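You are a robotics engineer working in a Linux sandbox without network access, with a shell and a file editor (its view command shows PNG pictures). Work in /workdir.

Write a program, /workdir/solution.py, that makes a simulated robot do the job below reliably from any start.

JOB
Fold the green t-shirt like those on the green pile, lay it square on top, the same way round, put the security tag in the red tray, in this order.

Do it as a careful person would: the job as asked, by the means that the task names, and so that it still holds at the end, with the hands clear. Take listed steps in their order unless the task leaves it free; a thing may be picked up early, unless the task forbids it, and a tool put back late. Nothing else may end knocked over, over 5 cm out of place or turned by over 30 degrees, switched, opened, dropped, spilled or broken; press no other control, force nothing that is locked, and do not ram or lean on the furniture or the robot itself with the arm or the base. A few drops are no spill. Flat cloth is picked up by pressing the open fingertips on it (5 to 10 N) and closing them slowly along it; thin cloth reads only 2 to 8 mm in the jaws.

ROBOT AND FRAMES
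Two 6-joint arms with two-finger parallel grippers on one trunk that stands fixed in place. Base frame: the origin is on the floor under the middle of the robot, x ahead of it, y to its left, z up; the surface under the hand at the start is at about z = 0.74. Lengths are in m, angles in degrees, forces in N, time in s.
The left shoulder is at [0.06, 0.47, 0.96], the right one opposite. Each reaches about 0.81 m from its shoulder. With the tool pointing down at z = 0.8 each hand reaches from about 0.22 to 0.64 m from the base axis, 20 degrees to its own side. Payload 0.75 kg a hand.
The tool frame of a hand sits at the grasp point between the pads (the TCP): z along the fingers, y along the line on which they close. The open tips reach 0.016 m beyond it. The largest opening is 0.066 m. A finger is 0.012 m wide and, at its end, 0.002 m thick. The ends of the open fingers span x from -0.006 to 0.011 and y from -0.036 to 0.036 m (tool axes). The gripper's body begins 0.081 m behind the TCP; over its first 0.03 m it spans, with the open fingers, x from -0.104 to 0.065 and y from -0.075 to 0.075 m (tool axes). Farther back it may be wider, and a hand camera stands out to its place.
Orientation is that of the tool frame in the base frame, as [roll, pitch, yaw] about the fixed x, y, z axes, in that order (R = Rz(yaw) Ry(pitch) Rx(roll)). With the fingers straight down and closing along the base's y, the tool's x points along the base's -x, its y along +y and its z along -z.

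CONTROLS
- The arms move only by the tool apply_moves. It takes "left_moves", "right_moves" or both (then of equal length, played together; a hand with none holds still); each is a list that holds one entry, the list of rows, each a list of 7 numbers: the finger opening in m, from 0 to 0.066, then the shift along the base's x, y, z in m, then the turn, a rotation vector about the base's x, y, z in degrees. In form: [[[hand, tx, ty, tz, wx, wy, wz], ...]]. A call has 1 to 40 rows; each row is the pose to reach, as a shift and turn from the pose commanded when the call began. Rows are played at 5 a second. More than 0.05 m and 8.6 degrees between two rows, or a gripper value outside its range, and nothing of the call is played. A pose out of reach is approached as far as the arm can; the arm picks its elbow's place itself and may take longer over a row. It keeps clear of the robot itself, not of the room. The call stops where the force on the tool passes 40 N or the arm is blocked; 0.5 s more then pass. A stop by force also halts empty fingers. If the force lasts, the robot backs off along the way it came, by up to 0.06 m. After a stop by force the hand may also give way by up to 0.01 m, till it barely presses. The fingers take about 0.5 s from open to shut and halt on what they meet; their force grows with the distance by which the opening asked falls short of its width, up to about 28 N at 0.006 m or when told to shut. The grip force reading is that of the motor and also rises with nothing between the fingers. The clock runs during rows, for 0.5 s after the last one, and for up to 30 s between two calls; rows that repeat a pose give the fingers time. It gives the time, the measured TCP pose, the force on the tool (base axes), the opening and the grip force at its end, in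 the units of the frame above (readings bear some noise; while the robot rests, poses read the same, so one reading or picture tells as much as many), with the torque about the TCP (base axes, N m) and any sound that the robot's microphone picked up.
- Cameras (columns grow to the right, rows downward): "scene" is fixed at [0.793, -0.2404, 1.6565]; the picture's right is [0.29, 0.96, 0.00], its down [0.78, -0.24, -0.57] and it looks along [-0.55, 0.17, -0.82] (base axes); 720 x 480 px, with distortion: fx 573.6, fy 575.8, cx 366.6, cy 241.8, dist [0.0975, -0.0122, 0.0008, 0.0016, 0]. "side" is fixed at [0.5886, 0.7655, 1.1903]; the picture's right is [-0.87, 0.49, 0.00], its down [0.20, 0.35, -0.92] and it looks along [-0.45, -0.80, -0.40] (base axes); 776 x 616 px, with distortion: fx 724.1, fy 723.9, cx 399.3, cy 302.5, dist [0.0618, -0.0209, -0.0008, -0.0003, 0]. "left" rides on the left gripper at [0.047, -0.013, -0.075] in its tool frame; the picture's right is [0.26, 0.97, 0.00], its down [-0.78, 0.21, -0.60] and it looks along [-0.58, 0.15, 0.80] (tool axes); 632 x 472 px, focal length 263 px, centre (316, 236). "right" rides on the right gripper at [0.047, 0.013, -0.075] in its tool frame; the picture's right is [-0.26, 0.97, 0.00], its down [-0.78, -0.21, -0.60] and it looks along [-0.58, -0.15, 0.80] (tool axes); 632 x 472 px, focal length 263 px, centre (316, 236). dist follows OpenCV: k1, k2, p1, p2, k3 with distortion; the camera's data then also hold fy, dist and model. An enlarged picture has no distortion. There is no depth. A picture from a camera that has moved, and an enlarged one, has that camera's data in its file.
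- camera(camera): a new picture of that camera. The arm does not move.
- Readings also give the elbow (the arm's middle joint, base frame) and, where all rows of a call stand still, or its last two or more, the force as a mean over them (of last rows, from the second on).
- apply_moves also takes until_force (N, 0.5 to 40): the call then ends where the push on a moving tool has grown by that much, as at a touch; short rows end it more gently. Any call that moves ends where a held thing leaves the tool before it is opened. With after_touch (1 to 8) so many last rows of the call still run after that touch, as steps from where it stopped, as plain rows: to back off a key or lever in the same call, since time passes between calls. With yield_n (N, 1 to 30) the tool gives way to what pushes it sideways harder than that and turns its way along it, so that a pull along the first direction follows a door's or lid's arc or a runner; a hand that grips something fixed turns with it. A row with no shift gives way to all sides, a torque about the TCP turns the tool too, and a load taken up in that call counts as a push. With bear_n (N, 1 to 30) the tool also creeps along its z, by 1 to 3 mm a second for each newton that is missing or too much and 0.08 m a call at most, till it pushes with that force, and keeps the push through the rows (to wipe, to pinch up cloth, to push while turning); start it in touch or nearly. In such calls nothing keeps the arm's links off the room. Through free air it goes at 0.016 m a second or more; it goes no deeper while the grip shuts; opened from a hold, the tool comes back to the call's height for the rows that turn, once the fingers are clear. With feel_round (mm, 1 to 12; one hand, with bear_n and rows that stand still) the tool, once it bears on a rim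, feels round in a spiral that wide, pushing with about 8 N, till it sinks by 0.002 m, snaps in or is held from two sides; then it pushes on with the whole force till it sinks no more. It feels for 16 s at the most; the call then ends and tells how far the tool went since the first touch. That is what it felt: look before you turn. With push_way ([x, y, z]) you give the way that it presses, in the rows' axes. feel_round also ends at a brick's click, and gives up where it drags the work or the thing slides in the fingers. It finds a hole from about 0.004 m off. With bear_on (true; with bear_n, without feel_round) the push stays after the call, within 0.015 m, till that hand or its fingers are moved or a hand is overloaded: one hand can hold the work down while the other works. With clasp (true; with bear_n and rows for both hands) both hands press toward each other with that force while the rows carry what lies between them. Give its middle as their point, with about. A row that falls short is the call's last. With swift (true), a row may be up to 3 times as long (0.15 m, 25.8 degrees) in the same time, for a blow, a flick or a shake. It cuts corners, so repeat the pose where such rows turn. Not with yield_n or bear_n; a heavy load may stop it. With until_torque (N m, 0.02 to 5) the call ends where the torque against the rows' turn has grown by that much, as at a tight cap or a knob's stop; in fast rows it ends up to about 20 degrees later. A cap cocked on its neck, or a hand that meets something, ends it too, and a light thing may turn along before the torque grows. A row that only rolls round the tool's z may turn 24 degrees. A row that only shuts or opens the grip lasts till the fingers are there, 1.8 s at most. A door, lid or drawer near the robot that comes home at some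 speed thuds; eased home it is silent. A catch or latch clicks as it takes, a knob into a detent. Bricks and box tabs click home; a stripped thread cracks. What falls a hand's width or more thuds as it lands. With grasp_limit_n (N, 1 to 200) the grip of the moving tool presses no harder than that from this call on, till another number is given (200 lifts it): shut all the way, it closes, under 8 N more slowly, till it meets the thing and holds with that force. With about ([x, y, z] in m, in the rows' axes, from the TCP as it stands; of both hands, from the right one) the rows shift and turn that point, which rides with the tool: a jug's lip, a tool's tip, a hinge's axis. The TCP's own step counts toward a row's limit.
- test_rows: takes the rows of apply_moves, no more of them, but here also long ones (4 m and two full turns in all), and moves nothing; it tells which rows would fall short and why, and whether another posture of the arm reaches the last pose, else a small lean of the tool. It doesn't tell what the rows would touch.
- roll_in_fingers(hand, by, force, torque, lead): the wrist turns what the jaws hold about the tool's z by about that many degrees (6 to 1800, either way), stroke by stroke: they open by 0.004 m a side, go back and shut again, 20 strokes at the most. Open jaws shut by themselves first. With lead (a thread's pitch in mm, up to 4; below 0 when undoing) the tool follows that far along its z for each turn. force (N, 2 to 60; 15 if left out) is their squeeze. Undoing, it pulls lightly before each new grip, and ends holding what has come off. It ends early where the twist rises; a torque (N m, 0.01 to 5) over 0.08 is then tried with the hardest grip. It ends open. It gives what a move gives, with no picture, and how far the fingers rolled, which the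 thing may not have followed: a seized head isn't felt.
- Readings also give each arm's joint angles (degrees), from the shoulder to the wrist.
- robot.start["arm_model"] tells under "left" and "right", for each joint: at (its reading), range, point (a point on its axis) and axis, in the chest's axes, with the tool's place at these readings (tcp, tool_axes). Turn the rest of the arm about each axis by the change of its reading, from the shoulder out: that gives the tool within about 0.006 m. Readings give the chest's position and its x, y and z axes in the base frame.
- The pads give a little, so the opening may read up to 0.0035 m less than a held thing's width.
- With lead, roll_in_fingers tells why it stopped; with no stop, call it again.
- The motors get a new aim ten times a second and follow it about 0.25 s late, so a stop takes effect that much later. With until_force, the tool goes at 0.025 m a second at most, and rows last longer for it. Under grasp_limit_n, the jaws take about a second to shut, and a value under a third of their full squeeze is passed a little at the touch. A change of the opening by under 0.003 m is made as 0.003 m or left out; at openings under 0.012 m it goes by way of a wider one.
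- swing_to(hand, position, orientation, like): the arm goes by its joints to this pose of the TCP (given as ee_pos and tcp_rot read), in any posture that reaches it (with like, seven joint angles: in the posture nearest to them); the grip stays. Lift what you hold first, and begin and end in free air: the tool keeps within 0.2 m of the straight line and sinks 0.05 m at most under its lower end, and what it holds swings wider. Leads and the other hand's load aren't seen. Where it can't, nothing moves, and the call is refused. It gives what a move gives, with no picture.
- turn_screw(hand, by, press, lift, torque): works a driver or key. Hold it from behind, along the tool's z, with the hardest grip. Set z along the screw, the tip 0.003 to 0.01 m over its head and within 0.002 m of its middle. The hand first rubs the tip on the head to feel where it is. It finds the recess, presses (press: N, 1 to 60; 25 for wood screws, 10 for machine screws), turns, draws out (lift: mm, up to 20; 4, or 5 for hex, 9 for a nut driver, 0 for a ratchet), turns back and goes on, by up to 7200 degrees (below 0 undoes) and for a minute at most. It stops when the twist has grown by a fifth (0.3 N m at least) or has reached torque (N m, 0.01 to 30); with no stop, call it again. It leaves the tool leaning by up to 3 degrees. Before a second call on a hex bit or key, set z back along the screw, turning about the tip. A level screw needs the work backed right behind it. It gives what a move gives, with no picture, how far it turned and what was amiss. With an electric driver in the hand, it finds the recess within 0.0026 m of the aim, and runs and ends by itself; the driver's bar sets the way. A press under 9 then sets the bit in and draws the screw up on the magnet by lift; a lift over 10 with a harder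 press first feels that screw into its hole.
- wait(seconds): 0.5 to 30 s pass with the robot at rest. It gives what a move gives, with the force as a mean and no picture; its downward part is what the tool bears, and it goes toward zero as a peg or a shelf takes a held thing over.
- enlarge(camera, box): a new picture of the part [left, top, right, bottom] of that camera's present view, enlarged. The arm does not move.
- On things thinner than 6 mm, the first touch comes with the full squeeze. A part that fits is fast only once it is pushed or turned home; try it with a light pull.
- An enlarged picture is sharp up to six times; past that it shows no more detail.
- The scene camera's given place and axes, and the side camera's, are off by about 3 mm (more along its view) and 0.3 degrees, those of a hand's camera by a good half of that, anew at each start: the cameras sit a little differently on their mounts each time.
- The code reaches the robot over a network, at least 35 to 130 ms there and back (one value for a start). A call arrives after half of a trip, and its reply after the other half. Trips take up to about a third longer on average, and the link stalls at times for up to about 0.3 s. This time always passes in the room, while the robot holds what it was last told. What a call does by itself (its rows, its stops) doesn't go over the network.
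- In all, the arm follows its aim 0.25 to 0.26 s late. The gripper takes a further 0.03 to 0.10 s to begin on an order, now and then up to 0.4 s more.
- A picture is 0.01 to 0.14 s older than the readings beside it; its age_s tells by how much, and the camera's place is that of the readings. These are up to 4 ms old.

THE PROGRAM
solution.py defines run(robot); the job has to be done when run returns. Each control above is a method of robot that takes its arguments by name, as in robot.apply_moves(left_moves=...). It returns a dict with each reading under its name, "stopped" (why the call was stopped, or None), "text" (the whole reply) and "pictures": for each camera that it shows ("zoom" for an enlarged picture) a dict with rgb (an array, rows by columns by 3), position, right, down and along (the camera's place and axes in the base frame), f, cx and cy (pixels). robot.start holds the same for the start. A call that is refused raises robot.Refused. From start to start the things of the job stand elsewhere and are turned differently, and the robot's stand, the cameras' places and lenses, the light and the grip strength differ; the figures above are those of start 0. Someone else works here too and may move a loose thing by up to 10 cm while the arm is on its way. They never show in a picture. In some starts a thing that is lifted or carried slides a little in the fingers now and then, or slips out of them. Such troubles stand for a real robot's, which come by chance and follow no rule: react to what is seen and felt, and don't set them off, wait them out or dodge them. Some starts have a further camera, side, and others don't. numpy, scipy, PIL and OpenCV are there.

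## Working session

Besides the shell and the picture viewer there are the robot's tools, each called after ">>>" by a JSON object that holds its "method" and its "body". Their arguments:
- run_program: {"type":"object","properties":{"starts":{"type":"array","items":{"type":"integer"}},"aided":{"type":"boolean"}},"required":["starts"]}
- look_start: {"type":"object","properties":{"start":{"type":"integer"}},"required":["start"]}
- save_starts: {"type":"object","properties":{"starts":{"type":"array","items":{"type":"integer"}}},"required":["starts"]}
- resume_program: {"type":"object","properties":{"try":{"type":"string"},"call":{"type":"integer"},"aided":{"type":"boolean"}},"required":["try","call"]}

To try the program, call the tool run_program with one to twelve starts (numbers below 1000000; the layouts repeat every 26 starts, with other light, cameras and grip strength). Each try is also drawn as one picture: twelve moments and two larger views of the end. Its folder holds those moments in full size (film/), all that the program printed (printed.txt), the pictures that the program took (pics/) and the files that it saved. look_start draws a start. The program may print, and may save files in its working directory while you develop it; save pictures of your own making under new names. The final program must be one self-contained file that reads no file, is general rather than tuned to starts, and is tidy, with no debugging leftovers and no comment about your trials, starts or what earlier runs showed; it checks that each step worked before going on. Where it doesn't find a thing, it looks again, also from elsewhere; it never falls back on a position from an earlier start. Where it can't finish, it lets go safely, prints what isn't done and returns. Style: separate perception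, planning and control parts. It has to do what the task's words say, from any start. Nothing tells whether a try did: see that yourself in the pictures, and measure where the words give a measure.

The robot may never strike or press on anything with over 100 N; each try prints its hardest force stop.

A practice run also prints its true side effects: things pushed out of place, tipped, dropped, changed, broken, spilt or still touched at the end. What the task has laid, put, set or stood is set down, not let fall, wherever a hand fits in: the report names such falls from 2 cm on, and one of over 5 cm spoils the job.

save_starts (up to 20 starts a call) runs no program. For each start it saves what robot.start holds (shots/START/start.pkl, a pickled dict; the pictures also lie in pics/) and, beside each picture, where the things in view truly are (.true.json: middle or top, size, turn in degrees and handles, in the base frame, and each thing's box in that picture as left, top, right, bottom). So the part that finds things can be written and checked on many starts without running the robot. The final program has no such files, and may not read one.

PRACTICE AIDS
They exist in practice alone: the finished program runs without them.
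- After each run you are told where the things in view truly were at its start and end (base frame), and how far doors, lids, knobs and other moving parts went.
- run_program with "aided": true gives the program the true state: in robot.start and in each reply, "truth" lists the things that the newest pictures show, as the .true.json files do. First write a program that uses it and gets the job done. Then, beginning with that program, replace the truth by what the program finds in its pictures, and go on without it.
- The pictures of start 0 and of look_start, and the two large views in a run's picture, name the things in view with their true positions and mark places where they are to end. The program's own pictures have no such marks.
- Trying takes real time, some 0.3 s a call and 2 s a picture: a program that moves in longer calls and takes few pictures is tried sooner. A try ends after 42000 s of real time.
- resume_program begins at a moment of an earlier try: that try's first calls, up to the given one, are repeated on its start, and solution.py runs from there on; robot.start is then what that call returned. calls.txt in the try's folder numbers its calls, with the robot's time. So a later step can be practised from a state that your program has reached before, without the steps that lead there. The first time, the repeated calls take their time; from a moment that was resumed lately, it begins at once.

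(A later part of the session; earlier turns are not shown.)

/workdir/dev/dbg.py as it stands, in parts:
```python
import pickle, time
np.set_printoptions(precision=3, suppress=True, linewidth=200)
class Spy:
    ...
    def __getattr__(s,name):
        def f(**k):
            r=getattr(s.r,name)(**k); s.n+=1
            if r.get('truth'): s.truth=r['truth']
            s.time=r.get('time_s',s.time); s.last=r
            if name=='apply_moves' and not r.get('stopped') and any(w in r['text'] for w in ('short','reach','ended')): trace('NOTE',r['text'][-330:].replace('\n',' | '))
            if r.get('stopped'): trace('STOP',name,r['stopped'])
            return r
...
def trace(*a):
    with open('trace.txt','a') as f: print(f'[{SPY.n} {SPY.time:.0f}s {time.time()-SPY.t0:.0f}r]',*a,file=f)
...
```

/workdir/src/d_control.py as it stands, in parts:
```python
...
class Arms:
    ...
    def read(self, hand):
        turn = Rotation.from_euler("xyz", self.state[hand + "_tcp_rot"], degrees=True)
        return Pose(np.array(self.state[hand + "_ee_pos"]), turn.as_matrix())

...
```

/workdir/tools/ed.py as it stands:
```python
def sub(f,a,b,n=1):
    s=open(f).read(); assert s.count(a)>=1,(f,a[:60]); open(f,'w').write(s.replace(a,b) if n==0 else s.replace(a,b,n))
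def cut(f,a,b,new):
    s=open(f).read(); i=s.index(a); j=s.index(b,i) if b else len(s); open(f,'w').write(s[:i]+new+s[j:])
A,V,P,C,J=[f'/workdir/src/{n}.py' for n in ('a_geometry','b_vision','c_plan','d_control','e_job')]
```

>>> {"method": "run_program", "body": {"starts": [26,27,29,33,34,38,41,42,43,46,48,49], "aided": true}}

```text
start 26: the program ran to its end; ended at 464 s after 268 calls; force stops 0; side effects: none; picture: runs/020_start26/film.png
truly, at the start (base frame, m): green t-shirt middle [0.485, 0.009, 0.768], its own corners (two of the hem, then the upper outer ends) [[0.538, -0.048, 0.742], [0.448, -0.013, 0.741], [0.547, 0.069, 0.741], [0.531, 0.026, 0.777]], the middle of its top edge [0.521, 0.034, 0.769], 22% lying open; security tag middle [0.309, -0.449, 0.751], turned 12.0 degrees; red tray top [0.339, 0.314, 0.744], turned 105.0 degrees; red tray middle [0.339, 0.314, 0.755], turned -75.0 degrees; folded green t-shirt middle [0.516, -0.397, 0.792], turned -78.0 degrees; folded green t-shirt middle [0.522, -0.399, 0.771], turned -77.0 degrees; folded green t-shirt middle [0.527, -0.391, 0.75], turned -79.0 degrees
truly, at the end (base frame, m): green t-shirt middle [0.481, -0.393, 0.813], its own corners (two of the hem, then the upper outer ends) [[0.551, -0.319, 0.808], [0.58, -0.442, 0.811], [0.531, -0.39, 0.813], [0.513, -0.335, 0.813]], the middle of its top edge [0.6, -0.37, 0.804], 31% lying open; security tag middle [0.339, 0.314, 0.755], turned 48.0 degrees; red tray top [0.339, 0.316, 0.744], turned 106.0 degrees; folded green t-shirt middle [0.488, -0.387, 0.792], turned -76.0 degrees; red tray middle [0.339, 0.316, 0.755], turned -74.0 degrees; folded green t-shirt middle [0.495, -0.39, 0.771], turned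 -75.0 degrees; folded green t-shirt middle [0.499, -0.381, 0.75], turned -78.0 degrees

start 27: the program ran to its end; ended at 472 s after 287 calls; force stops 0; side effects: gt pile was pushed out of place; picture: runs/020_start27/film.png
truly, at the start (base frame, m): green t-shirt middle [0.404, 0.125, 0.768], its own corners (two of the hem, then the upper outer ends) [[0.428, 0.051, 0.742], [0.361, 0.121, 0.741], [0.486, 0.154, 0.741], [0.453, 0.122, 0.776]], the middle of its top edge [0.447, 0.133, 0.769], 22% lying open; security tag middle [0.366, -0.263, 0.751], turned 178.0 degrees; red tray top [0.413, 0.339, 0.744], turned 103.0 degrees; red tray middle [0.413, 0.339, 0.755], turned -77.0 degrees; folded green t-shirt middle [0.603, -0.305, 0.792], turned -116.0 degrees; folded green t-shirt middle [0.601, -0.309, 0.771], turned -115.0 degrees; folded green t-shirt middle [0.608, -0.305, 0.75], turned -118.0 degrees
truly, at the end (base frame, m): green t-shirt middle [0.457, -0.223, 0.802], its own corners (two of the hem, then the upper outer ends) [[0.507, -0.151, 0.751], [0.464, -0.281, 0.742], [0.502, -0.19, 0.801], [0.491, -0.119, 0.772]], the middle of its top edge [0.522, -0.249, 0.742], 24% lying open; security tag middle [0.293, -0.338, 0.751], turned 174.0 degrees; red tray top [0.337, 0.39, 0.744], turned 90.0 degrees; red tray middle [0.337, 0.39, 0.755], turned -90.0 degrees; folded green t-shirt middle [0.377, -0.196, 0.792], turned -77.0 degrees; folded green t-shirt middle [0.384, -0.198, 0.771], turned -76.0 degrees; folded green t-shirt middle [0.388, -0.19, 0.75], turned -78.0 degrees
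Not done: put the tag in the tray (the pile did not slide into place)

start 29: the program ran to its end; ended at 22 s after 29 calls; force stops 0; side effects: none; picture: runs/020_start29/film.png
truly, at the start (base frame, m): green t-shirt middle [0.411, -0.118, 0.768], its own corners (two of the hem, then the upper outer ends) [[0.479, -0.155, 0.742], [0.383, -0.15, 0.741], [0.453, -0.041, 0.741], [0.45, -0.087, 0.776]], the middle of its top edge [0.438, -0.082, 0.769], 22% lying open; security tag middle [0.325, -0.407, 0.751], turned 148.0 degrees; red tray top [0.354, 0.108, 0.744], turned 69.0 degrees; red tray middle [0.354, 0.108, 0.755], turned -111.0 degrees; folded green t-shirt middle [0.504, -0.589, 0.792], turned -76.0 degrees; folded green t-shirt middle [0.51, -0.592, 0.771], turned -74.0 degrees; folded green t-shirt middle [0.514, -0.583, 0.75], turned -77.0 degrees
truly, at the end (base frame, m): green t-shirt middle [0.411, -0.118, 0.768], its own corners (two of the hem, then the upper outer ends) [[0.479, -0.155, 0.742], [0.383, -0.15, 0.741], [0.453, -0.041, 0.741], [0.45, -0.087, 0.776]], the middle of its top edge [0.438, -0.082, 0.769], 22% lying open; security tag middle [0.325, -0.407, 0.751], turned 148.0 degrees; red tray top [0.354, 0.108, 0.744], turned 69.0 degrees; folded green t-shirt middle [0.504, -0.589, 0.792], turned -76.0 degrees; folded green t-shirt middle [0.51, -0.592, 0.771], turned -74.0 degrees; folded green t-shirt middle [0.514, -0.583, 0.75], turned -77.0 degrees; folded blue t-shirt middle [0.79, 0.285, 0.812], turned -90.0 degrees
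le "solution.py", line 1761, in g
    r=f(self,*a,**k)
  File "solution.py", line 1342, in survey
    self.pile = self.pile_home = find_top_shirt(views, find_pile(views))[0]
                                 ~~~~~~~~~~~~~~~~~~~~~~~~~~~~~~~~~~~~~~~^^^
TypeError: 'NoneType' object is not subscriptable

start 33: the program ran to its end; ended at 436 s after 265 calls; force stops 0; side effects: none; picture: runs/020_start33/film.png
truly, at the start (base frame, m): green t-shirt middle [0.425, -0.086, 0.768], its own corners (two of the hem, then the upper outer ends) [[0.463, -0.154, 0.742], [0.385, -0.098, 0.741], [0.501, -0.042, 0.741], [0.475, -0.08, 0.776]], the middle of its top edge [0.467, -0.069, 0.769], 22% lying open; security tag middle [0.281, -0.292, 0.751], turned 52.0 degrees; red tray top [0.403, 0.283, 0.744], turned 98.0 degrees; red tray middle [0.403, 0.283, 0.755], turned -82.0 degrees; folded green t-shirt middle [0.5, -0.465, 0.792], turned -74.0 degrees
truly, at the end (base frame, m): green t-shirt middle [0.484, -0.444, 0.808], its own corners (two of the hem, then the upper outer ends) [[0.561, -0.317, 0.772], [0.582, -0.53, 0.754], [0.522, -0.415, 0.807], [0.545, -0.368, 0.81]], the middle of its top edge [0.592, -0.426, 0.804], 34% lying open; security tag middle [0.4, 0.281, 0.755], turned -14.0 degrees; red tray top [0.4, 0.283, 0.744], turned 98.0 degrees; folded green t-shirt middle [0.482, -0.439, 0.792], turned -71.0 degrees; folded green t-shirt middle [0.489, -0.445, 0.771], turned -70.0 degrees; red tray middle [0.4, 0.283, 0.755], turned -82.0 degrees; folded green t-shirt middle [0.492, -0.436, 0.75], turned -72.0 degrees

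start 34: the program ran to its end; ended at 464 s after 286 calls; force stops 1, the hardest at 40 N; side effects: gt pile was pushed out of place; picture: runs/020_start34/film.png
truly, at the start (base frame, m): green t-shirt middle [0.489, 0.224, 0.768], its own corners (two of the hem, then the upper outer ends) [[0.527, 0.156, 0.742], [0.449, 0.212, 0.741], [0.565, 0.268, 0.741], [0.539, 0.23, 0.776]], the middle of its top edge [0.531, 0.24, 0.769], 22% lying open; security tag middle [0.478, -0.378, 0.751], turned -50.0 degrees; red tray top [0.498, 0.406, 0.744], turned 112.0 degrees; red tray middle [0.498, 0.406, 0.755], turned -68.0 degrees; folded green t-shirt middle [0.531, -0.17, 0.792], turned -99.0 degrees; folded green t-shirt middle [0.533, -0.183, 0.771], turned -98.0 degrees; folded green t-shirt middle [0.539, -0.179, 0.75], turned -100.0 degrees
truly, at the end (base frame, m): green t-shirt middle [0.497, -0.127, 0.806], its own corners (two of the hem, then the upper outer ends) [[0.555, -0.189, 0.77], [0.431, -0.152, 0.809], [0.461, -0.181, 0.785], [0.512, -0.181, 0.77]], the middle of its top edge [0.477, -0.19, 0.742], 25% lying open; security tag middle [0.496, 0.411, 0.755], turned 42.0 degrees; red tray top [0.5, 0.407, 0.744], turned 112.0 degrees; red tray middle [0.5, 0.407, 0.755], turned -68.0 degrees

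start 38: the program ran to its end; ended at 290 s after 162 calls; force stops 0; side effects: none; picture: runs/020_start38/film.png
truly, at the start (base frame, m): green t-shirt middle [0.549, 0.164, 0.768], its own corners (two of the hem, then the upper outer ends) [[0.62, 0.132, 0.742], [0.524, 0.13, 0.741], [0.584, 0.244, 0.741], [0.586, 0.198, 0.776]], the middle of its top edge [0.573, 0.201, 0.769], 22% lying open; security tag middle [0.458, -0.169, 0.751], turned 28.0 degrees; red tray top [0.464, 0.42, 0.744], turned 76.0 degrees; red tray middle [0.464, 0.42, 0.755], turned -104.0 degrees; folded green t-shirt middle [0.554, -0.339, 0.792], turned -72.0 degrees; folded green t-shirt middle [0.56, -0.345, 0.771], turned -71.0 degrees; folded green t-shirt middle [0.563, -0.335, 0.75], turned -74.0 degrees
truly, at the end (base frame, m): green t-shirt middle [0.371, 0.007, 0.747], its own corners (two of the hem, then the upper outer ends) [[0.404, -0.169, 0.742], [0.392, 0.131, 0.741], [0.357, 0.191, 0.741], [0.475, -0.13, 0.762]], the middle of its top edge [0.467, -0.005, 0.742], 41% lying open; security tag middle [0.373, -0.466, 0.751], turned -8.0 degrees; red tray top [0.464, 0.42, 0.744], turned 76.0 degrees; red tray middle [0.464, 0.42, 0.755], turned -104.0 degrees; folded green t-shirt middle [0.554, -0.344, 0.792], turned -73.0 degrees; folded green t-shirt middle [0.56, -0.349, 0.771], turned -72.0 degrees; folded green t-shirt middle [0.564, -0.34, 0.75], turned -75.0 degrees
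Not done: fold the shirt; lay it square on the pile; put the tag in the tray (stopped in row 4 (left hand): the held thing left the tool; the commanded pose is now the measured one)

start 41: the program ran to its end; ended at 270 s after 165 calls; force stops 0; side effects: none; picture: runs/020_start41/film.png
truly, at the start (base frame, m): green t-shirt middle [0.604, -0.102, 0.768], its own corners (two of the hem, then the upper outer ends) [[0.662, -0.154, 0.742], [0.569, -0.127, 0.741], [0.662, -0.036, 0.741], [0.649, -0.081, 0.776]], the middle of its top edge [0.638, -0.073, 0.769], 22% lying open; security tag middle [0.505, -0.375, 0.751], turned -74.0 degrees; red tray top [0.475, 0.246, 0.744], turned 72.0 degrees; red tray middle [0.475, 0.246, 0.755], turned -108.0 degrees
truly, at the end (base frame, m): green t-shirt middle [0.381, 0.01, 0.747], its own corners (two of the hem, then the upper outer ends) [[0.4, -0.142, 0.753], [0.337, 0.142, 0.742], [0.374, 0.194, 0.741], [0.401, -0.166, 0.755]], the middle of its top edge [0.499, 0.008, 0.744], 41% lying open; security tag middle [0.38, -0.584, 0.751], turned -92.0 degrees; red tray top [0.465, 0.248, 0.744], turned 72.0 degrees; red tray middle [0.465, 0.248, 0.755], turned -108.0 degrees; folded green t-shirt middle [0.594, -0.578, 0.792], turned -111.0 degrees; folded green t-shirt middle [0.594, -0.585, 0.771], turned -110.0 degrees
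Not done: fold the shirt; lay it square on the pile; put the tag in the tray (stopped in row 4 (left hand): the held thing left the tool; the commanded pose is now the measured one)

start 42: the program ran to its end; ended at 440 s after 260 calls; force stops 0; side effects: none; picture: runs/020_start42/film.png
truly, at the start (base frame, m): green t-shirt middle [0.461, 0.154, 0.768], its own corners (two of the hem, then the upper outer ends) [[0.509, 0.093, 0.742], [0.423, 0.135, 0.741], [0.528, 0.209, 0.741], [0.509, 0.168, 0.777]], the middle of its top edge [0.499, 0.177, 0.769], 22% lying open; security tag middle [0.35, -0.375, 0.751], turned 173.0 degrees; red tray top [0.382, 0.363, 0.744], turned 63.0 degrees; folded green t-shirt middle [0.422, -0.182, 0.792], turned -101.0 degrees; folded green t-shirt middle [0.424, -0.197, 0.771], turned -100.0 degrees; folded green t-shirt middle [0.43, -0.19, 0.75], turned -102.0 degrees; red tray middle [0.382, 0.363, 0.755], turned -117.0 degrees
truly, at the end (base frame, m): green t-shirt middle [0.389, -0.172, 0.815], its own corners (two of the hem, then the upper outer ends) [[0.468, -0.14, 0.811], [0.449, -0.26, 0.815], [0.414, -0.215, 0.807], [0.441, -0.122, 0.815]], the middle of its top edge [0.517, -0.178, 0.804], 30% lying open; security tag middle [0.367, 0.367, 0.755], turned -68.0 degrees; red tray top [0.367, 0.368, 0.744], turned 63.0 degrees; red tray middle [0.367, 0.368, 0.755], turned -117.0 degrees; folded green t-shirt middle [0.405, -0.181, 0.792], turned -93.0 degrees; folded green t-shirt middle [0.409, -0.191, 0.771], turned -92.0 degrees; folded green t-shirt middle [0.414, -0.188, 0.75], turned -94.0 degrees

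start 43: the program ran to its end; ended at 194 s after 116 calls; force stops 0; side effects: none; picture: runs/020_start43/film.png
truly, at the start (base frame, m): green t-shirt middle [0.553, -0.184, 0.768], its own corners (two of the hem, then the upper outer ends) [[0.581, -0.257, 0.742], [0.511, -0.191, 0.741], [0.634, -0.152, 0.741], [0.603, -0.185, 0.777]], the middle of its top edge [0.597, -0.174, 0.769], 22% lying open; security tag middle [0.327, -0.4, 0.751], turned 85.0 degrees; red tray top [0.412, 0.147, 0.744], turned 61.0 degrees; red tray middle [0.412, 0.147, 0.755], turned -119.0 degrees; folded green t-shirt middle [0.587, -0.642, 0.792], turned -73.0 degrees; folded green t-shirt middle [0.593, -0.646, 0.771], turned -72.0 degrees; folded green t-shirt middle [0.597, -0.637, 0.75], turned -75.0 degrees
truly, at the end (base frame, m): green t-shirt middle [0.514, -0.037, 0.746], its own corners (two of the hem, then the upper outer ends) [[0.287, -0.174, 0.751], [0.335, 0.129, 0.752], [0.621, -0.045, 0.772], [0.612, -0.217, 0.741]], the middle of its top edge [0.706, -0.004, 0.743], 74% lying open; security tag middle [0.312, -0.527, 0.751], turned 57.0 degrees; red tray top [0.412, 0.15, 0.744], turned 60.0 degrees; red tray middle [0.412, 0.15, 0.755], turned -120.0 degrees
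Not done: fold the shirt; lay it square on the pile; put the tag in the tray (a hand fell short of its pose)

start 46: the program ran to its end; ended at 432 s after 255 calls; force stops 0; side effects: gt pile was pushed out of place; picture: runs/020_start46/film.png
truly, at the start (base frame, m): green t-shirt middle [0.509, 0.153, 0.768], its own corners (two of the hem, then the upper outer ends) [[0.574, 0.109, 0.742], [0.479, 0.124, 0.741], [0.557, 0.226, 0.741], [0.551, 0.18, 0.776]], the middle of its top edge [0.539, 0.186, 0.769], 22% lying open; security tag middle [0.408, -0.153, 0.751], turned 160.0 degrees; red tray top [0.377, 0.383, 0.744], turned 60.0 degrees; red tray middle [0.377, 0.383, 0.755], turned -120.0 degrees
truly, at the end (base frame, m): green t-shirt middle [0.549, -0.179, 0.81], its own corners (two of the hem, then the upper outer ends) [[0.565, -0.058, 0.746], [0.578, -0.238, 0.804], [0.564, -0.212, 0.819], [0.623, -0.137, 0.81]], the middle of its top edge [0.65, -0.213, 0.742], 31% lying open; security tag middle [0.319, -0.353, 0.751], turned 142.0 degrees; red tray top [0.379, 0.395, 0.744], turned 90.0 degrees
Not done: put the tag in the tray (a hand fell short of its pose)
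and) for hand in HANDS})
    ~~~~~~~~~~~~~~~~^^^^^^^^^^^^^^^^^^^^^^^^^^^^^^^^^^^^^^^^^^^^^^^^^^^
  File "solution.py", line 1212, in travel
    self.must(steps)
    ~~~~~~~~~^^^^^^^
  File "solution.py", line 1201, in must
    raise Trouble(stopped)
<run_path>.Trouble: a hand fell short of its pose

start 48: the program ran to its end; ended at 405 s after 247 calls; force stops 0; side effects: none; picture: runs/020_start48/film.png
truly, at the start (base frame, m): green t-shirt middle [0.429, -0.072, 0.768], its own corners (two of the hem, then the upper outer ends) [[0.497, -0.11, 0.742], [0.401, -0.103, 0.741], [0.471, 0.005, 0.741], [0.469, -0.041, 0.776]], the middle of its top edge [0.456, -0.036, 0.769], 22% lying open; security tag middle [0.399, -0.483, 0.751], turned 101.0 degrees; red tray top [0.499, 0.248, 0.744], turned 73.0 degrees; folded green t-shirt middle [0.583, -0.388, 0.792], turned -95.0 degrees; folded green t-shirt middle [0.586, -0.398, 0.771], turned -94.0 degrees; folded green t-shirt middle [0.592, -0.395, 0.75], turned -97.0 degrees; red tray middle [0.499, 0.248, 0.755], turned -107.0 degrees
truly, at the end (base frame, m): green t-shirt middle [0.555, -0.363, 0.815], its own corners (two of the hem, then the upper outer ends) [[0.646, -0.304, 0.813], [0.639, -0.432, 0.808], [0.588, -0.346, 0.815], [0.611, -0.356, 0.808]], the middle of its top edge [0.672, -0.382, 0.804], 29% lying open; security tag middle [0.489, 0.248, 0.755], turned 124.0 degrees; red tray top [0.489, 0.251, 0.744], turned 73.0 degrees; folded green t-shirt middle [0.572, -0.36, 0.792], turned -93.0 degrees; folded green t-shirt middle [0.575, -0.368, 0.771], turned -92.0 degrees; red tray middle [0.489, 0.251, 0.755], turned -107.0 degrees; folded green t-shirt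 middle [0.581, -0.364, 0.75], turned -94.0 degrees

start 49: the program ran to its end; ended at 188 s after 119 calls; force stops 0; side effects: none; picture: runs/020_start49/film.png
truly, at the start (base frame, m): green t-shirt middle [0.485, -0.194, 0.768], its own corners (two of the hem, then the upper outer ends) [[0.526, -0.26, 0.742], [0.445, -0.209, 0.741], [0.558, -0.147, 0.741], [0.534, -0.186, 0.776]], the middle of its top edge [0.525, -0.176, 0.769], 22% lying open; security tag middle [0.296, -0.434, 0.751], turned 156.0 degrees; red tray top [0.353, 0.057, 0.744], turned 73.0 degrees; red tray middle [0.353, 0.057, 0.755], turned -107.0 degrees; folded green t-shirt middle [0.541, -0.501, 0.792], turned -98.0 degrees; folded green t-shirt middle [0.543, -0.513, 0.771], turned -97.0 degrees; folded green t-shirt middle [0.549, -0.51, 0.75], turned -100.0 degrees
truly, at the end (base frame, m): green t-shirt middle [0.491, -0.059, 0.748], its own corners (two of the hem, then the upper outer ends) [[0.27, -0.186, 0.743], [0.322, 0.014, 0.746], [0.588, -0.053, 0.771], [0.568, -0.202, 0.755]], the middle of its top edge [0.68, -0.015, 0.742], 64% lying open; security tag middle [0.289, -0.49, 0.751], turned 89.0 degrees; red tray top [0.353, 0.059, 0.744], turned 73.0 degrees; folded green t-shirt middle [0.541, -0.501, 0.792], turned -98.0 degrees; folded green t-shirt middle [0.543, -0.513, 0.771], turned -97.0 degrees; folded green t-shirt middle [0.549, -0.51, 0.75], turned -100.0 degrees
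Not done: fold the shirt; lay it square on the pile; put the tag in the tray (a hand fell short of its pose)
```

```bash
cd /workdir; python3 tools/seq.py 020_start26,020_start27,020_start33,020_start34,020_start42,020_start46,020_start48 150 'stretch,flat,side,half,turn,onpile'; for s in 26 27 33 34 38 41 42 43 46 48 49; do echo "-- $s"; grep -E "\] (variant|STOP|NOTE|LETGO|collar|offset|JUDGE drape)" runs/020_start$s/trace.txt | sed -E 's/ [0-9]+s [0-9]+r\]/]/; s/NOTE.*(left|right)_elbow: \[[^]]*\]/NOTE/' | cut -c1-290 | head -9; done
```

```text
-- 26
[29] variant 0 ['right']
[54] NOTE ed as far as the arm can: row 9 (row 9: the arm is stretched; short by 0.029 m and 6.0 degrees) | left joints allow a turn about the tool's z of: [110.0, -230.0] | right joints allow a turn about the tool's z of: [230.0, -110.0] | chest position: [-0.0001, 0.0001, 0.9598] | chest
[72] collar 0.005
[85] collar 0.006
[92] NOTE | left joints allow a turn about the tool's z of: [120.0, -220.0] | right joints allow a turn about the tool's z of: [230.0, -120.0] | chest position: [-0.0001, 0.0001, 0.9598] | chest axes: [[1.0, 0.0, 0.0], [0.0, 1.0, 0.0], [0.0, 0.0, 1.0]]
[104] NOTE d as far as the arm can: row 14 (row 14: the arm is stretched; short by 0.02 m and 7.0 degrees) | left joints allow a turn about the tool's z of: [120.0, -230.0] | right joints allow a turn about the tool's z of: [220.0, -120.0] | chest position: [-0.0001, 0.0001, 0.9598] | ches
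[116] NOTE | left joints allow a turn about the tool's z of: [110.0, -230.0] | right joints allow a turn about the tool's z of: [230.0, -110.0] | chest position: [-0.0001, 0.0001, 0.9598] | chest axes: [[1.0, 0.0, 0.0], [0.0, 1.0, 0.0], [0.0, 0.0, 1.0]]
[128] NOTE  as far as the arm can: row 15 (row 15: the arm is stretched; short by 0.012 m and 3.0 degrees) | left joints allow a turn about the tool's z of: [110.0, -240.0] | right joints allow a turn about the tool's z of: [230.0, -110.0] | chest position: [-0.0001, 0.0001, 0.9598] | ches
[144] NOTE | left joints allow a turn about the tool's z of: [100.0, -240.0] | right joints allow a turn about the tool's z of: [240.0, -100.0] | chest position: [-0.0001, 0.0001, 0.9598] | chest axes: [[1.0, 0.0, 0.0], [0.0, 1.0, 0.0], [0.0, 0.0, 1.0]]
-- 27
[29] variant 1 ['left', 'right']
[73] NOTE | left joints allow a turn about the tool's z of: [120.0, -220.0] | right joints allow a turn about the tool's z of: [220.0, -120.0] | chest position: [-0.0001, -0.0001, 0.96] | chest axes: [[1.0, 0.0, 0.0], [0.0, 1.0, 0.0], [0.0, 0.0, 1.0]]
[91] collar 0.007
[98] NOTE | left joints allow a turn about the tool's z of: [120.0, -220.0] | right joints allow a turn about the tool's z of: [220.0, -120.0] | chest position: [-0.0001, -0.0001, 0.96] | chest axes: [[1.0, 0.0, 0.0], [0.0, 1.0, 0.0], [0.0, 0.0, 1.0]]
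[110] NOTE d as far as the arm can: row 15 (row 15: the arm is stretched; short by 0.009 m and 4.0 degrees) | left joints allow a turn about the tool's z of: [110.0, -230.0] | right joints allow a turn about the tool's z of: [230.0, -120.0] | chest position: [-0.0001, -0.0001, 0.96] | ches
[122] NOTE | left joints allow a turn about the tool's z of: [110.0, -230.0] | right joints allow a turn about the tool's z of: [230.0, -110.0] | chest position: [-0.0001, -0.0001, 0.96] | chest axes: [[1.0, 0.0, 0.0], [0.0, 1.0, 0.0], [0.0, 0.0, 1.0]]
[186] JUDGE drape pile [ 0.377 -0.196 13.   ] corners [[-99, 90], [-115, -84], [87, -117], [104, 77]] neck [111, -33] own [[76, 64], [27, -115], [26, 23], [51, 94]] top 0.841 open 0.31
[186] offset [ 0.019 -0.026] -7.0
[216] LETGO <run_path>.Trouble: the pile did not slide into place
-- 33
[29] variant 7 ['right']
[72] NOTE proached as far as the arm can: row 8 (row 8: the arm is stretched; short by 0.011 m and 2.0 degrees) | left joints allow a turn about the tool's z of: [0.0, 0.0] | right joints allow a turn about the tool's z of: [230.0, -110.0] | chest position: [0.0002, 0.0001, 0.9602] | chest
[90] collar 0.015
[97] NOTE | left joints allow a turn about the tool's z of: [120.0, -230.0] | right joints allow a turn about the tool's z of: [230.0, -110.0] | chest position: [0.0002, 0.0001, 0.9602] | chest axes: [[1.0, 0.0, 0.0], [0.0, 1.0, 0.0], [0.0, 0.0, 1.0]]
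[109] NOTE d as far as the arm can: row 15 (row 15: the arm is stretched; short by 0.009 m and 4.0 degrees) | left joints allow a turn about the tool's z of: [110.0, -240.0] | right joints allow a turn about the tool's z of: [230.0, -110.0] | chest position: [0.0002, 0.0001, 0.9602] | ches
[121] NOTE | left joints allow a turn about the tool's z of: [110.0, -230.0] | right joints allow a turn about the tool's z of: [230.0, -110.0] | chest position: [0.0002, 0.0001, 0.9602] | chest axes: [[1.0, 0.0, 0.0], [0.0, 1.0, 0.0], [0.0, 0.0, 1.0]]
[133] NOTE | left joints allow a turn about the tool's z of: [110.0, -230.0] | right joints allow a turn about the tool's z of: [230.0, -110.0] | chest position: [0.0002, 0.0001, 0.9602] | chest axes: [[1.0, 0.0, 0.0], [0.0, 1.0, 0.0], [0.0, 0.0, 1.0]]
[146] NOTE ched as far as the arm can: row 7 (row 7: the arm is stretched; short by 0.02 m and 3.0 degrees) | left joints allow a turn about the tool's z of: [100.0, -240.0] | right joints allow a turn about the tool's z of: [240.0, -100.0] | chest position: [0.0002, 0.0001, 0.9602] | ches
[193] JUDGE drape pile [ 0.382 -0.212 18.   ] corners [[-79, 98], [-111, -88], [84, -123], [120, 95]] neck [108, -17] own [[116, 88], [64, -119], [45, 12], [84, 47]] top 0.832 open 0.33
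-- 34
[29] variant 8 ['right']
[65] NOTE | left joints allow a turn about the tool's z of: [110.0, -240.0] | right joints allow a turn about the tool's z of: [230.0, -110.0] | chest position: [0.0, 0.0001, 0.96] | chest axes: [[1.0, 0.0, 0.0], [0.0, 1.0, 0.0], [0.0, 0.0, 1.0]]
[68] NOTE proached as far as the arm can: row 5 (row 5: the arm is stretched; short by 0.005 m and 3.0 degrees) | left joints allow a turn about the tool's z of: [100.0, -240.0] | right joints allow a turn about the tool's z of: [230.0, -110.0] | chest position: [0.0, 0.0001, 0.96] | chest
[83] collar 0.017
[90] NOTE | left joints allow a turn about the tool's z of: [120.0, -220.0] | right joints allow a turn about the tool's z of: [230.0, -110.0] | chest position: [0.0, 0.0001, 0.96] | chest axes: [[1.0, 0.0, 0.0], [0.0, 1.0, 0.0], [0.0, 0.0, 1.0]]
[102] NOTE oached as far as the arm can: row 15 (row 15: the arm is stretched; short by 0.011 m and 4.0 degrees) | left joints allow a turn about the tool's z of: [110.0, -240.0] | right joints allow a turn about the tool's z of: [230.0, -110.0] | chest position: [0.0, 0.0001, 0.96] | ches
[105] NOTE  far as the arm can: row 4 (row 4: the arm is stretched; short by 0.005 m and 3.0 degrees) | left joints allow a turn about the tool's z of: [100.0, -240.0] | right joints allow a turn about the tool's z of: [230.0, -120.0] | chest position: [-0.0001, 0.0001, 0.96] | chest axes:
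[114] NOTE | left joints allow a turn about the tool's z of: [110.0, -240.0] | right joints allow a turn about the tool's z of: [230.0, -110.0] | chest position: [0.0, 0.0001, 0.96] | chest axes: [[1.0, 0.0, 0.0], [0.0, 1.0, 0.0], [0.0, 0.0, 1.0]]
[188] JUDGE drape pile [ 0.398 -0.176 13.   ] corners [[-104, 91], [-125, -80], [94, -102], [113, 84]] neck [113, -4] own [[73, 77], [45, -59], [64, -14], [57, 23]] top 0.835 open 0.31
-- 38
[29] variant 12 ['left', 'right']
[63] NOTE | left joints allow a turn about the tool's z of: [120.0, -230.0] | right joints allow a turn about the tool's z of: [230.0, -110.0] | chest position: [-0.0001, -0.0002, 0.9601] | chest axes: [[1.0, 0.0, 0.0], [0.0, 1.0, 0.0], [0.0, 0.0, 1.0]]
[149] STOP apply_moves stopped in row 4 (left hand): the held thing left the tool; the commanded pose is now the measured one
[149] LETGO ow 4 (left hand): the held thing left the tool; the commanded pose is now the measured one
[160] LETGO ow 4 (left hand): the held thing left the tool; the commanded pose is now the measured one
-- 41
[29] variant 15 ['left', 'right']
[77] NOTE  as far as the arm can: row 10 (row 10: the arm is stretched; short by 0.017 m and 4.0 degrees) | left joints allow a turn about the tool's z of: [120.0, -230.0] | right joints allow a turn about the tool's z of: [230.0, -110.0] | chest position: [-0.0001, 0.0002, 0.9602] | chest
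[90] NOTE | left joints allow a turn about the tool's z of: [110.0, -230.0] | right joints allow a turn about the tool's z of: [230.0, -110.0] | chest position: [0.0, 0.0002, 0.9602] | chest axes: [[1.0, 0.0, -0.0001], [0.0, 1.0, 0.0], [0.0001, 0.0, 1.0]]
[103] NOTE | left joints allow a turn about the tool's z of: [110.0, -230.0] | right joints allow a turn about the tool's z of: [230.0, -110.0] | chest position: [0.0, 0.0002, 0.9602] | chest axes: [[1.0, 0.0, -0.0001], [0.0, 1.0, 0.0], [0.0001, 0.0, 1.0]]
[128] NOTE as far as the arm can: row 8 (row 8: the arm is stretched; short by 0.004 m and 0.0 degrees) | left joints allow a turn about the tool's z of: [110.0, -230.0] | right joints allow a turn about the tool's z of: [230.0, -110.0] | chest position: [0.0, 0.0002, 0.9602] | chest axes:
[138] STOP apply_moves stopped in row 5 (right hand): the held thing left the tool; the commanded pose is now the measured one
[151] STOP apply_moves stopped in row 4 (left hand): the held thing left the tool; the commanded pose is now the measured one
[151] LETGO ow 4 (left hand): the held thing left the tool; the commanded pose is now the measured one
[163] LETGO ow 4 (left hand): the held thing left the tool; the commanded pose is now the measured one
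-- 42
[29] variant 16 ['right']
[76] NOTE as far as the arm can: row 11 (row 11: the arm is stretched; short by 0.024 m and 5.0 degrees) | left joints allow a turn about the tool's z of: [110.0, -230.0] | right joints allow a turn about the tool's z of: [230.0, -110.0] | chest position: [-0.0002, -0.0001, 0.9601] | chest
[89] NOTE | left joints allow a turn about the tool's z of: [100.0, -240.0] | right joints allow a turn about the tool's z of: [240.0, -110.0] | chest position: [-0.0002, -0.0001, 0.9601] | chest axes: [[1.0, 0.0, 0.0], [0.0, 1.0, 0.0], [0.0, 0.0, 1.0]]
[94] collar 0.017
[101] NOTE | left joints allow a turn about the tool's z of: [130.0, -220.0] | right joints allow a turn about the tool's z of: [220.0, -120.0] | chest position: [-0.0002, -0.0001, 0.9601] | chest axes: [[1.0, 0.0, 0.0], [0.0, 1.0, 0.0], [0.0, 0.0, 1.0]]
[113] NOTE as far as the arm can: row 12 (row 12: the arm is stretched; short by 0.009 m and 3.0 degrees) | left joints allow a turn about the tool's z of: [120.0, -220.0] | right joints allow a turn about the tool's z of: [220.0, -130.0] | chest position: [-0.0002, -0.0001, 0.9601] | ches
[125] NOTE | left joints allow a turn about the tool's z of: [110.0, -230.0] | right joints allow a turn about the tool's z of: [230.0, -110.0] | chest position: [-0.0002, -0.0001, 0.9601] | chest axes: [[1.0, 0.0, 0.0], [0.0, 1.0, 0.0], [0.0, 0.0, 1.0]]
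[187] JUDGE drape pile [ 0.385 -0.205  8.   ] corners [[-120, 88], [-117, -80], [105, -72], [106, 92]] neck [108, 9] own [[57, 41], [47, -78], [9, -36], [29, 57]] top 0.835 open 0.3
[187] offset [0.016 0.004] -2.0
-- 43
[29] variant 17 ['left', 'right']
[78] NOTE  approached as far as the arm can: row 9 (row 9: the arm is stretched; short by 0.02 m and 5.0 degrees) | left joints allow a turn about the tool's z of: [110.0, -230.0] | right joints allow a turn about the tool's z of: [240.0, -110.0] | chest position: [-0.0, 0.0, 0.96] | chest
[81] NOTE | left joints allow a turn about the tool's z of: [110.0, -230.0] | right joints allow a turn about the tool's z of: [240.0, -100.0] | chest position: [-0.0, 0.0, 0.96] | chest axes: [[1.0, 0.0, 0.0], [0.0, 1.0, 0.0], [0.0, 0.0, 1.0]]
[96] collar 0.01
[102] NOTE | left joints allow a turn about the tool's z of: [220.0, -130.0] | chest position: [-0.0, 0.0, 0.96] | chest axes: [[1.0, 0.0, 0.0], [0.0, 1.0, 0.0], [0.0, 0.0, 1.0]]
[102] LETGO <run_path>.Trouble: a hand fell short of its pose
[114] LETGO <run_path>.Trouble: a hand fell short of its pose
-- 46
[29] variant 20 ['left', 'right']
[76] NOTE  as far as the arm can: row 11 (row 11: the arm is stretched; short by 0.006 m and 1.0 degrees) | left joints allow a turn about the tool's z of: [110.0, -240.0] | right joints allow a turn about the tool's z of: [230.0, -110.0] | chest position: [0.0001, -0.0001, 0.9599] | chest
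[79] NOTE ed as far as the arm can: row 3 (row 3: the arm is stretched; short by 0.004 m and 3.0 degrees) | left joints allow a turn about the tool's z of: [110.0, -240.0] | right joints allow a turn about the tool's z of: [230.0, -110.0] | chest position: [0.0001, -0.0001, 0.9599] | chest
[94] collar 0.001
[107] collar 0.013
[114] NOTE | left joints allow a turn about the tool's z of: [110.0, -230.0] | right joints allow a turn about the tool's z of: [230.0, -110.0] | chest position: [0.0001, -0.0001, 0.9599] | chest axes: [[1.0, 0.0, 0.0], [0.0, 1.0, 0.0], [0.0, 0.0, 1.0]]
[126] NOTE d as far as the arm can: row 15 (row 15: the arm is stretched; short by 0.01 m and 4.0 degrees) | left joints allow a turn about the tool's z of: [100.0, -240.0] | right joints allow a turn about the tool's z of: [230.0, -110.0] | chest position: [0.0001, -0.0001, 0.9599] | ches
[129] NOTE ed as far as the arm can: row 3 (row 3: the arm is stretched; short by 0.005 m and 3.0 degrees) | left joints allow a turn about the tool's z of: [100.0, -240.0] | right joints allow a turn about the tool's z of: [230.0, -110.0] | chest position: [0.0001, -0.0001, 0.9599] | ches
[138] NOTE | left joints allow a turn about the tool's z of: [100.0, -240.0] | right joints allow a turn about the tool's z of: [230.0, -110.0] | chest position: [0.0001, -0.0001, 0.9599] | chest axes: [[1.0, 0.0, 0.0], [0.0, 1.0, 0.0], [0.0, 0.0, 1.0]]
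-- 48
[29] variant 22 ['right']
[55] NOTE ched as far as the arm can: row 8 (row 8: the arm is stretched; short by 0.017 m and 4.0 degrees) | left joints allow a turn about the tool's z of: [110.0, -230.0] | right joints allow a turn about the tool's z of: [230.0, -110.0] | chest position: [-0.0001, -0.0, 0.9601] | chest
[73] collar 0.014
[80] NOTE | left joints allow a turn about the tool's z of: [130.0, -220.0] | right joints allow a turn about the tool's z of: [220.0, -120.0] | chest position: [-0.0001, -0.0, 0.9601] | chest axes: [[1.0, 0.0, 0.0], [0.0, 1.0, 0.0], [0.0, 0.0, 1.0]]
[92] NOTE ed as far as the arm can: row 14 (row 14: the arm is stretched; short by 0.018 m and 7.0 degrees) | left joints allow a turn about the tool's z of: [120.0, -220.0] | right joints allow a turn about the tool's z of: [220.0, -120.0] | chest position: [-0.0001, -0.0, 0.9601] | chest
[104] NOTE | left joints allow a turn about the tool's z of: [110.0, -230.0] | right joints allow a turn about the tool's z of: [230.0, -110.0] | chest position: [-0.0001, -0.0, 0.9601] | chest axes: [[1.0, 0.0, 0.0], [0.0, 1.0, 0.0], [0.0, 0.0, 1.0]]
[155] STOP apply_moves stopped in row 5 (right hand): the held thing left the tool; the commanded pose is now the measured one
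[157] NOTE ched as far as the arm can: row 8 (row 8: the arm is stretched; short by 0.011 m and 2.0 degrees) | left joints allow a turn about the tool's z of: [100.0, -250.0] | right joints allow a turn about the tool's z of: [210.0, -130.0] | chest position: [-0.0001, -0.0, 0.9601] | ches
[176] JUDGE drape pile [ 0.381 -0.207 11.   ] corners [[-117, 81], [-113, -83], [93, -87], [80, 98]] neck [96, -1] own [[66, 70], [70, -59], [10, 26], [33, 17]] top 0.839 open 0.28
-- 49
[29] variant 23 ['right']
[82] NOTE ched as far as the arm can: row 8 (row 8: the arm is stretched; short by 0.035 m and 7.0 degrees) | left joints allow a turn about the tool's z of: [110.0, -230.0] | right joints allow a turn about the tool's z of: [230.0, -110.0] | chest position: [-0.0, -0.0002, 0.9599] | chest
[100] collar 0.013
[106] NOTE | left joints allow a turn about the tool's z of: [220.0, -130.0] | chest position: [-0.0, -0.0002, 0.9599] | chest axes: [[1.0, 0.0, 0.0001], [0.0, 1.0, 0.0], [-0.0001, 0.0, 1.0]]
[106] LETGO <run_path>.Trouble: a hand fell short of its pose
[117] LETGO <run_path>.Trouble: a hand fell short of its pose
```

View /workdir/view/a.png

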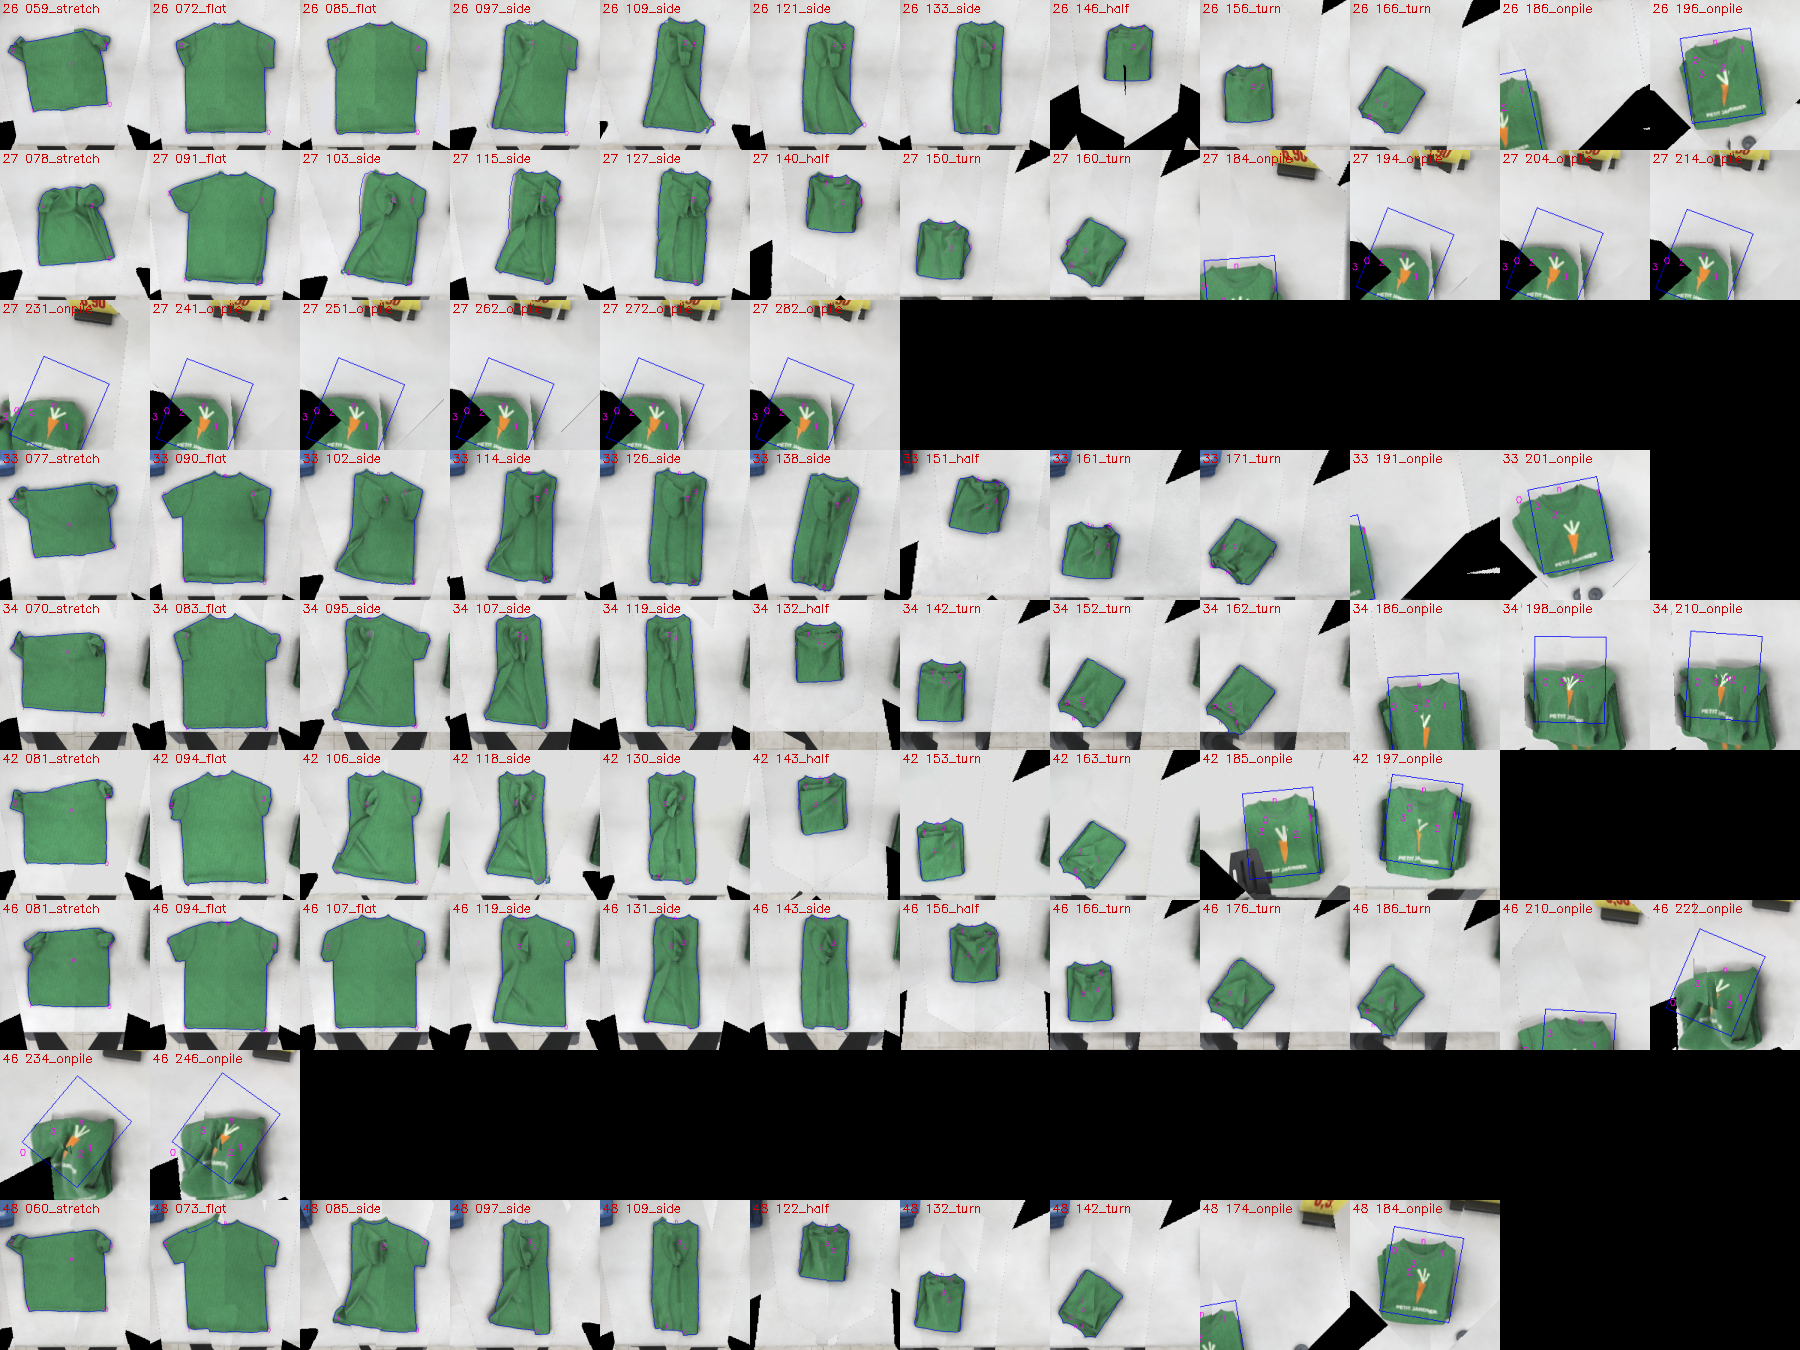

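```bash
cd /workdir; python3 - <<'E'
exec(open('/workdir/tools/ed.py').read())
cut('/workdir/dev/dbg.py',"            if name=='apply_moves' and not r.get('stopped')","            if r.get('stopped')","""            if name=='apply_moves' and not r.get('stopped'):
                for l in r['text'].split('\\n'):
                    if any(w in l for w in ('short','reach','ended')):
                        by=[float(x) for x in re.findall(r'short by ([\\d.]+) m',l)]
                        if not by or max(by)>0.025 or 'stretched' not in l: trace('NOTE',l[:10],'..',l[-170:])
""")
sub('/workdir/dev/dbg.py','import pickle, time','import pickle, time, re')
E
t(){ grep -vE "^ +own|  true|NOTE|shirt \{" runs/020_start$1/trace.txt | sed -E 's/ [0-9]+s [0-9]+r\]/]/' | awk -F'[][]' -v a=$2 -v b=$3 '$2>=a && $2<=b' | cut -c1-170; }; t 43 96 102; sed -n 100,103p runs/020_start43/calls.txt; t 49 100 106; echo; t 46 246 260; echo; grep -B3 -A1 "STOP" runs/020_start34/trace.txt | grep -v own | cut -c1-200; python3 tools/seq.py 020_start38,020_start41,020_start43,020_start49 150
```

```text
[96] seen l[0.504 0.173 1.109] w65.8/0 Fz-3.2 r[ 0.507 -0.204  1.096] w66.0/0 Fz8.4 
[96] fit [ 0.714 -0.013  1.017] share 0.994
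[96] collar 0.01
[96] == side
[98] pinch left [0.599 0.205 0.74 ] 1 5
[100] pinched True l[0.6   0.2   0.746] w3.4/23 Fz9.7 r[ 0.332 -0.396  1.067] w66.0/0 Fz2.6 
[101] carried l[ 0.607 -0.031  0.756] w3.4/23 Fz9.8 r[ 0.332 -0.397  1.067] w66.0/0 Fz2.8 
[102] LETGO <run_path>.Trouble: a hand fell short of its pose
100 165.3 s apply_moves
101 168.3 s apply_moves
102 170.9 s apply_moves
103 172.9 s apply_moves
[100] seen l[0.492 0.173 1.097] w65.6/0 Fz8.5 r[ 0.49  -0.205  1.098] w65.6/0 Fz8.3 
[100] fit [ 0.702 -0.024 -0.666] share 0.995
[100] collar 0.013
[100] == side
[102] pinch left [0.593 0.203 0.74 ] -1 5
[104] pinched True l[0.593 0.202 0.745] w2.6/22 Fz8.8 r[ 0.331 -0.398  1.066] w65.6/0 Fz3.2 
[105] carried l[ 0.591 -0.05   0.753] w2.6/22 Fz8.8 r[ 0.331 -0.398  1.066] w65.6/0 Fz2.9 
[106] LETGO <run_path>.Trouble: a hand fell short of its pose

[246] pile [  0.628  -0.2   -36.   ]
[248] height 0.802
[248] JUDGE back pile [ 0.523 -0.169 10.   ] corners [[-35, 108], [-73, -91], [118, -131], [134, 86]] neck [117, -65] own [[61, 102], [42, -78], [33, -49], [104, 14]] top
[248] LETGO <run_path>.Trouble: the pile did not slide into place
[249] slide [  0.628  -0.2   -36.   ] [ 0.648 -0.196] 0.8220000000000001 29.160000000000004
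[250] LETGO <run_path>.Trouble: a hand fell short of its pose
[251] slide [  0.628  -0.2   -36.   ] [ 0.648 -0.196] 0.8220000000000001 29.160000000000004
[252] LETGO <run_path>.Trouble: a hand fell short of its pose
[253] LETGO <run_path>.Trouble: a hand fell short of its pose
[255] Traceback (most recent call last):

[242 400s 1880r]   true [('securi', [0.335, 0.023, 0.751], 7.0), ('folded', [0.483, -0.05, 0.792], -173.0), ('folded', [0.48, -0.059, 0.771], -170.0), ('folded', [0.457, -0.068, 0.75], -154.0), ('red 
[242 400s 1880r] == tag
[248 408s 1888r] approached tag [ 0.34   0.023 -4.219]
[252 412s 1911r] STOP apply_moves stopped in row 1 (left hand): the force on the tool passed its limit at 40 N (the readings are from after the stop); the commanded pose is now the measured one
[252 412s 1911r] LETGO at 40 N (the readings are from after the stop); the commanded pose is now the measured one
```

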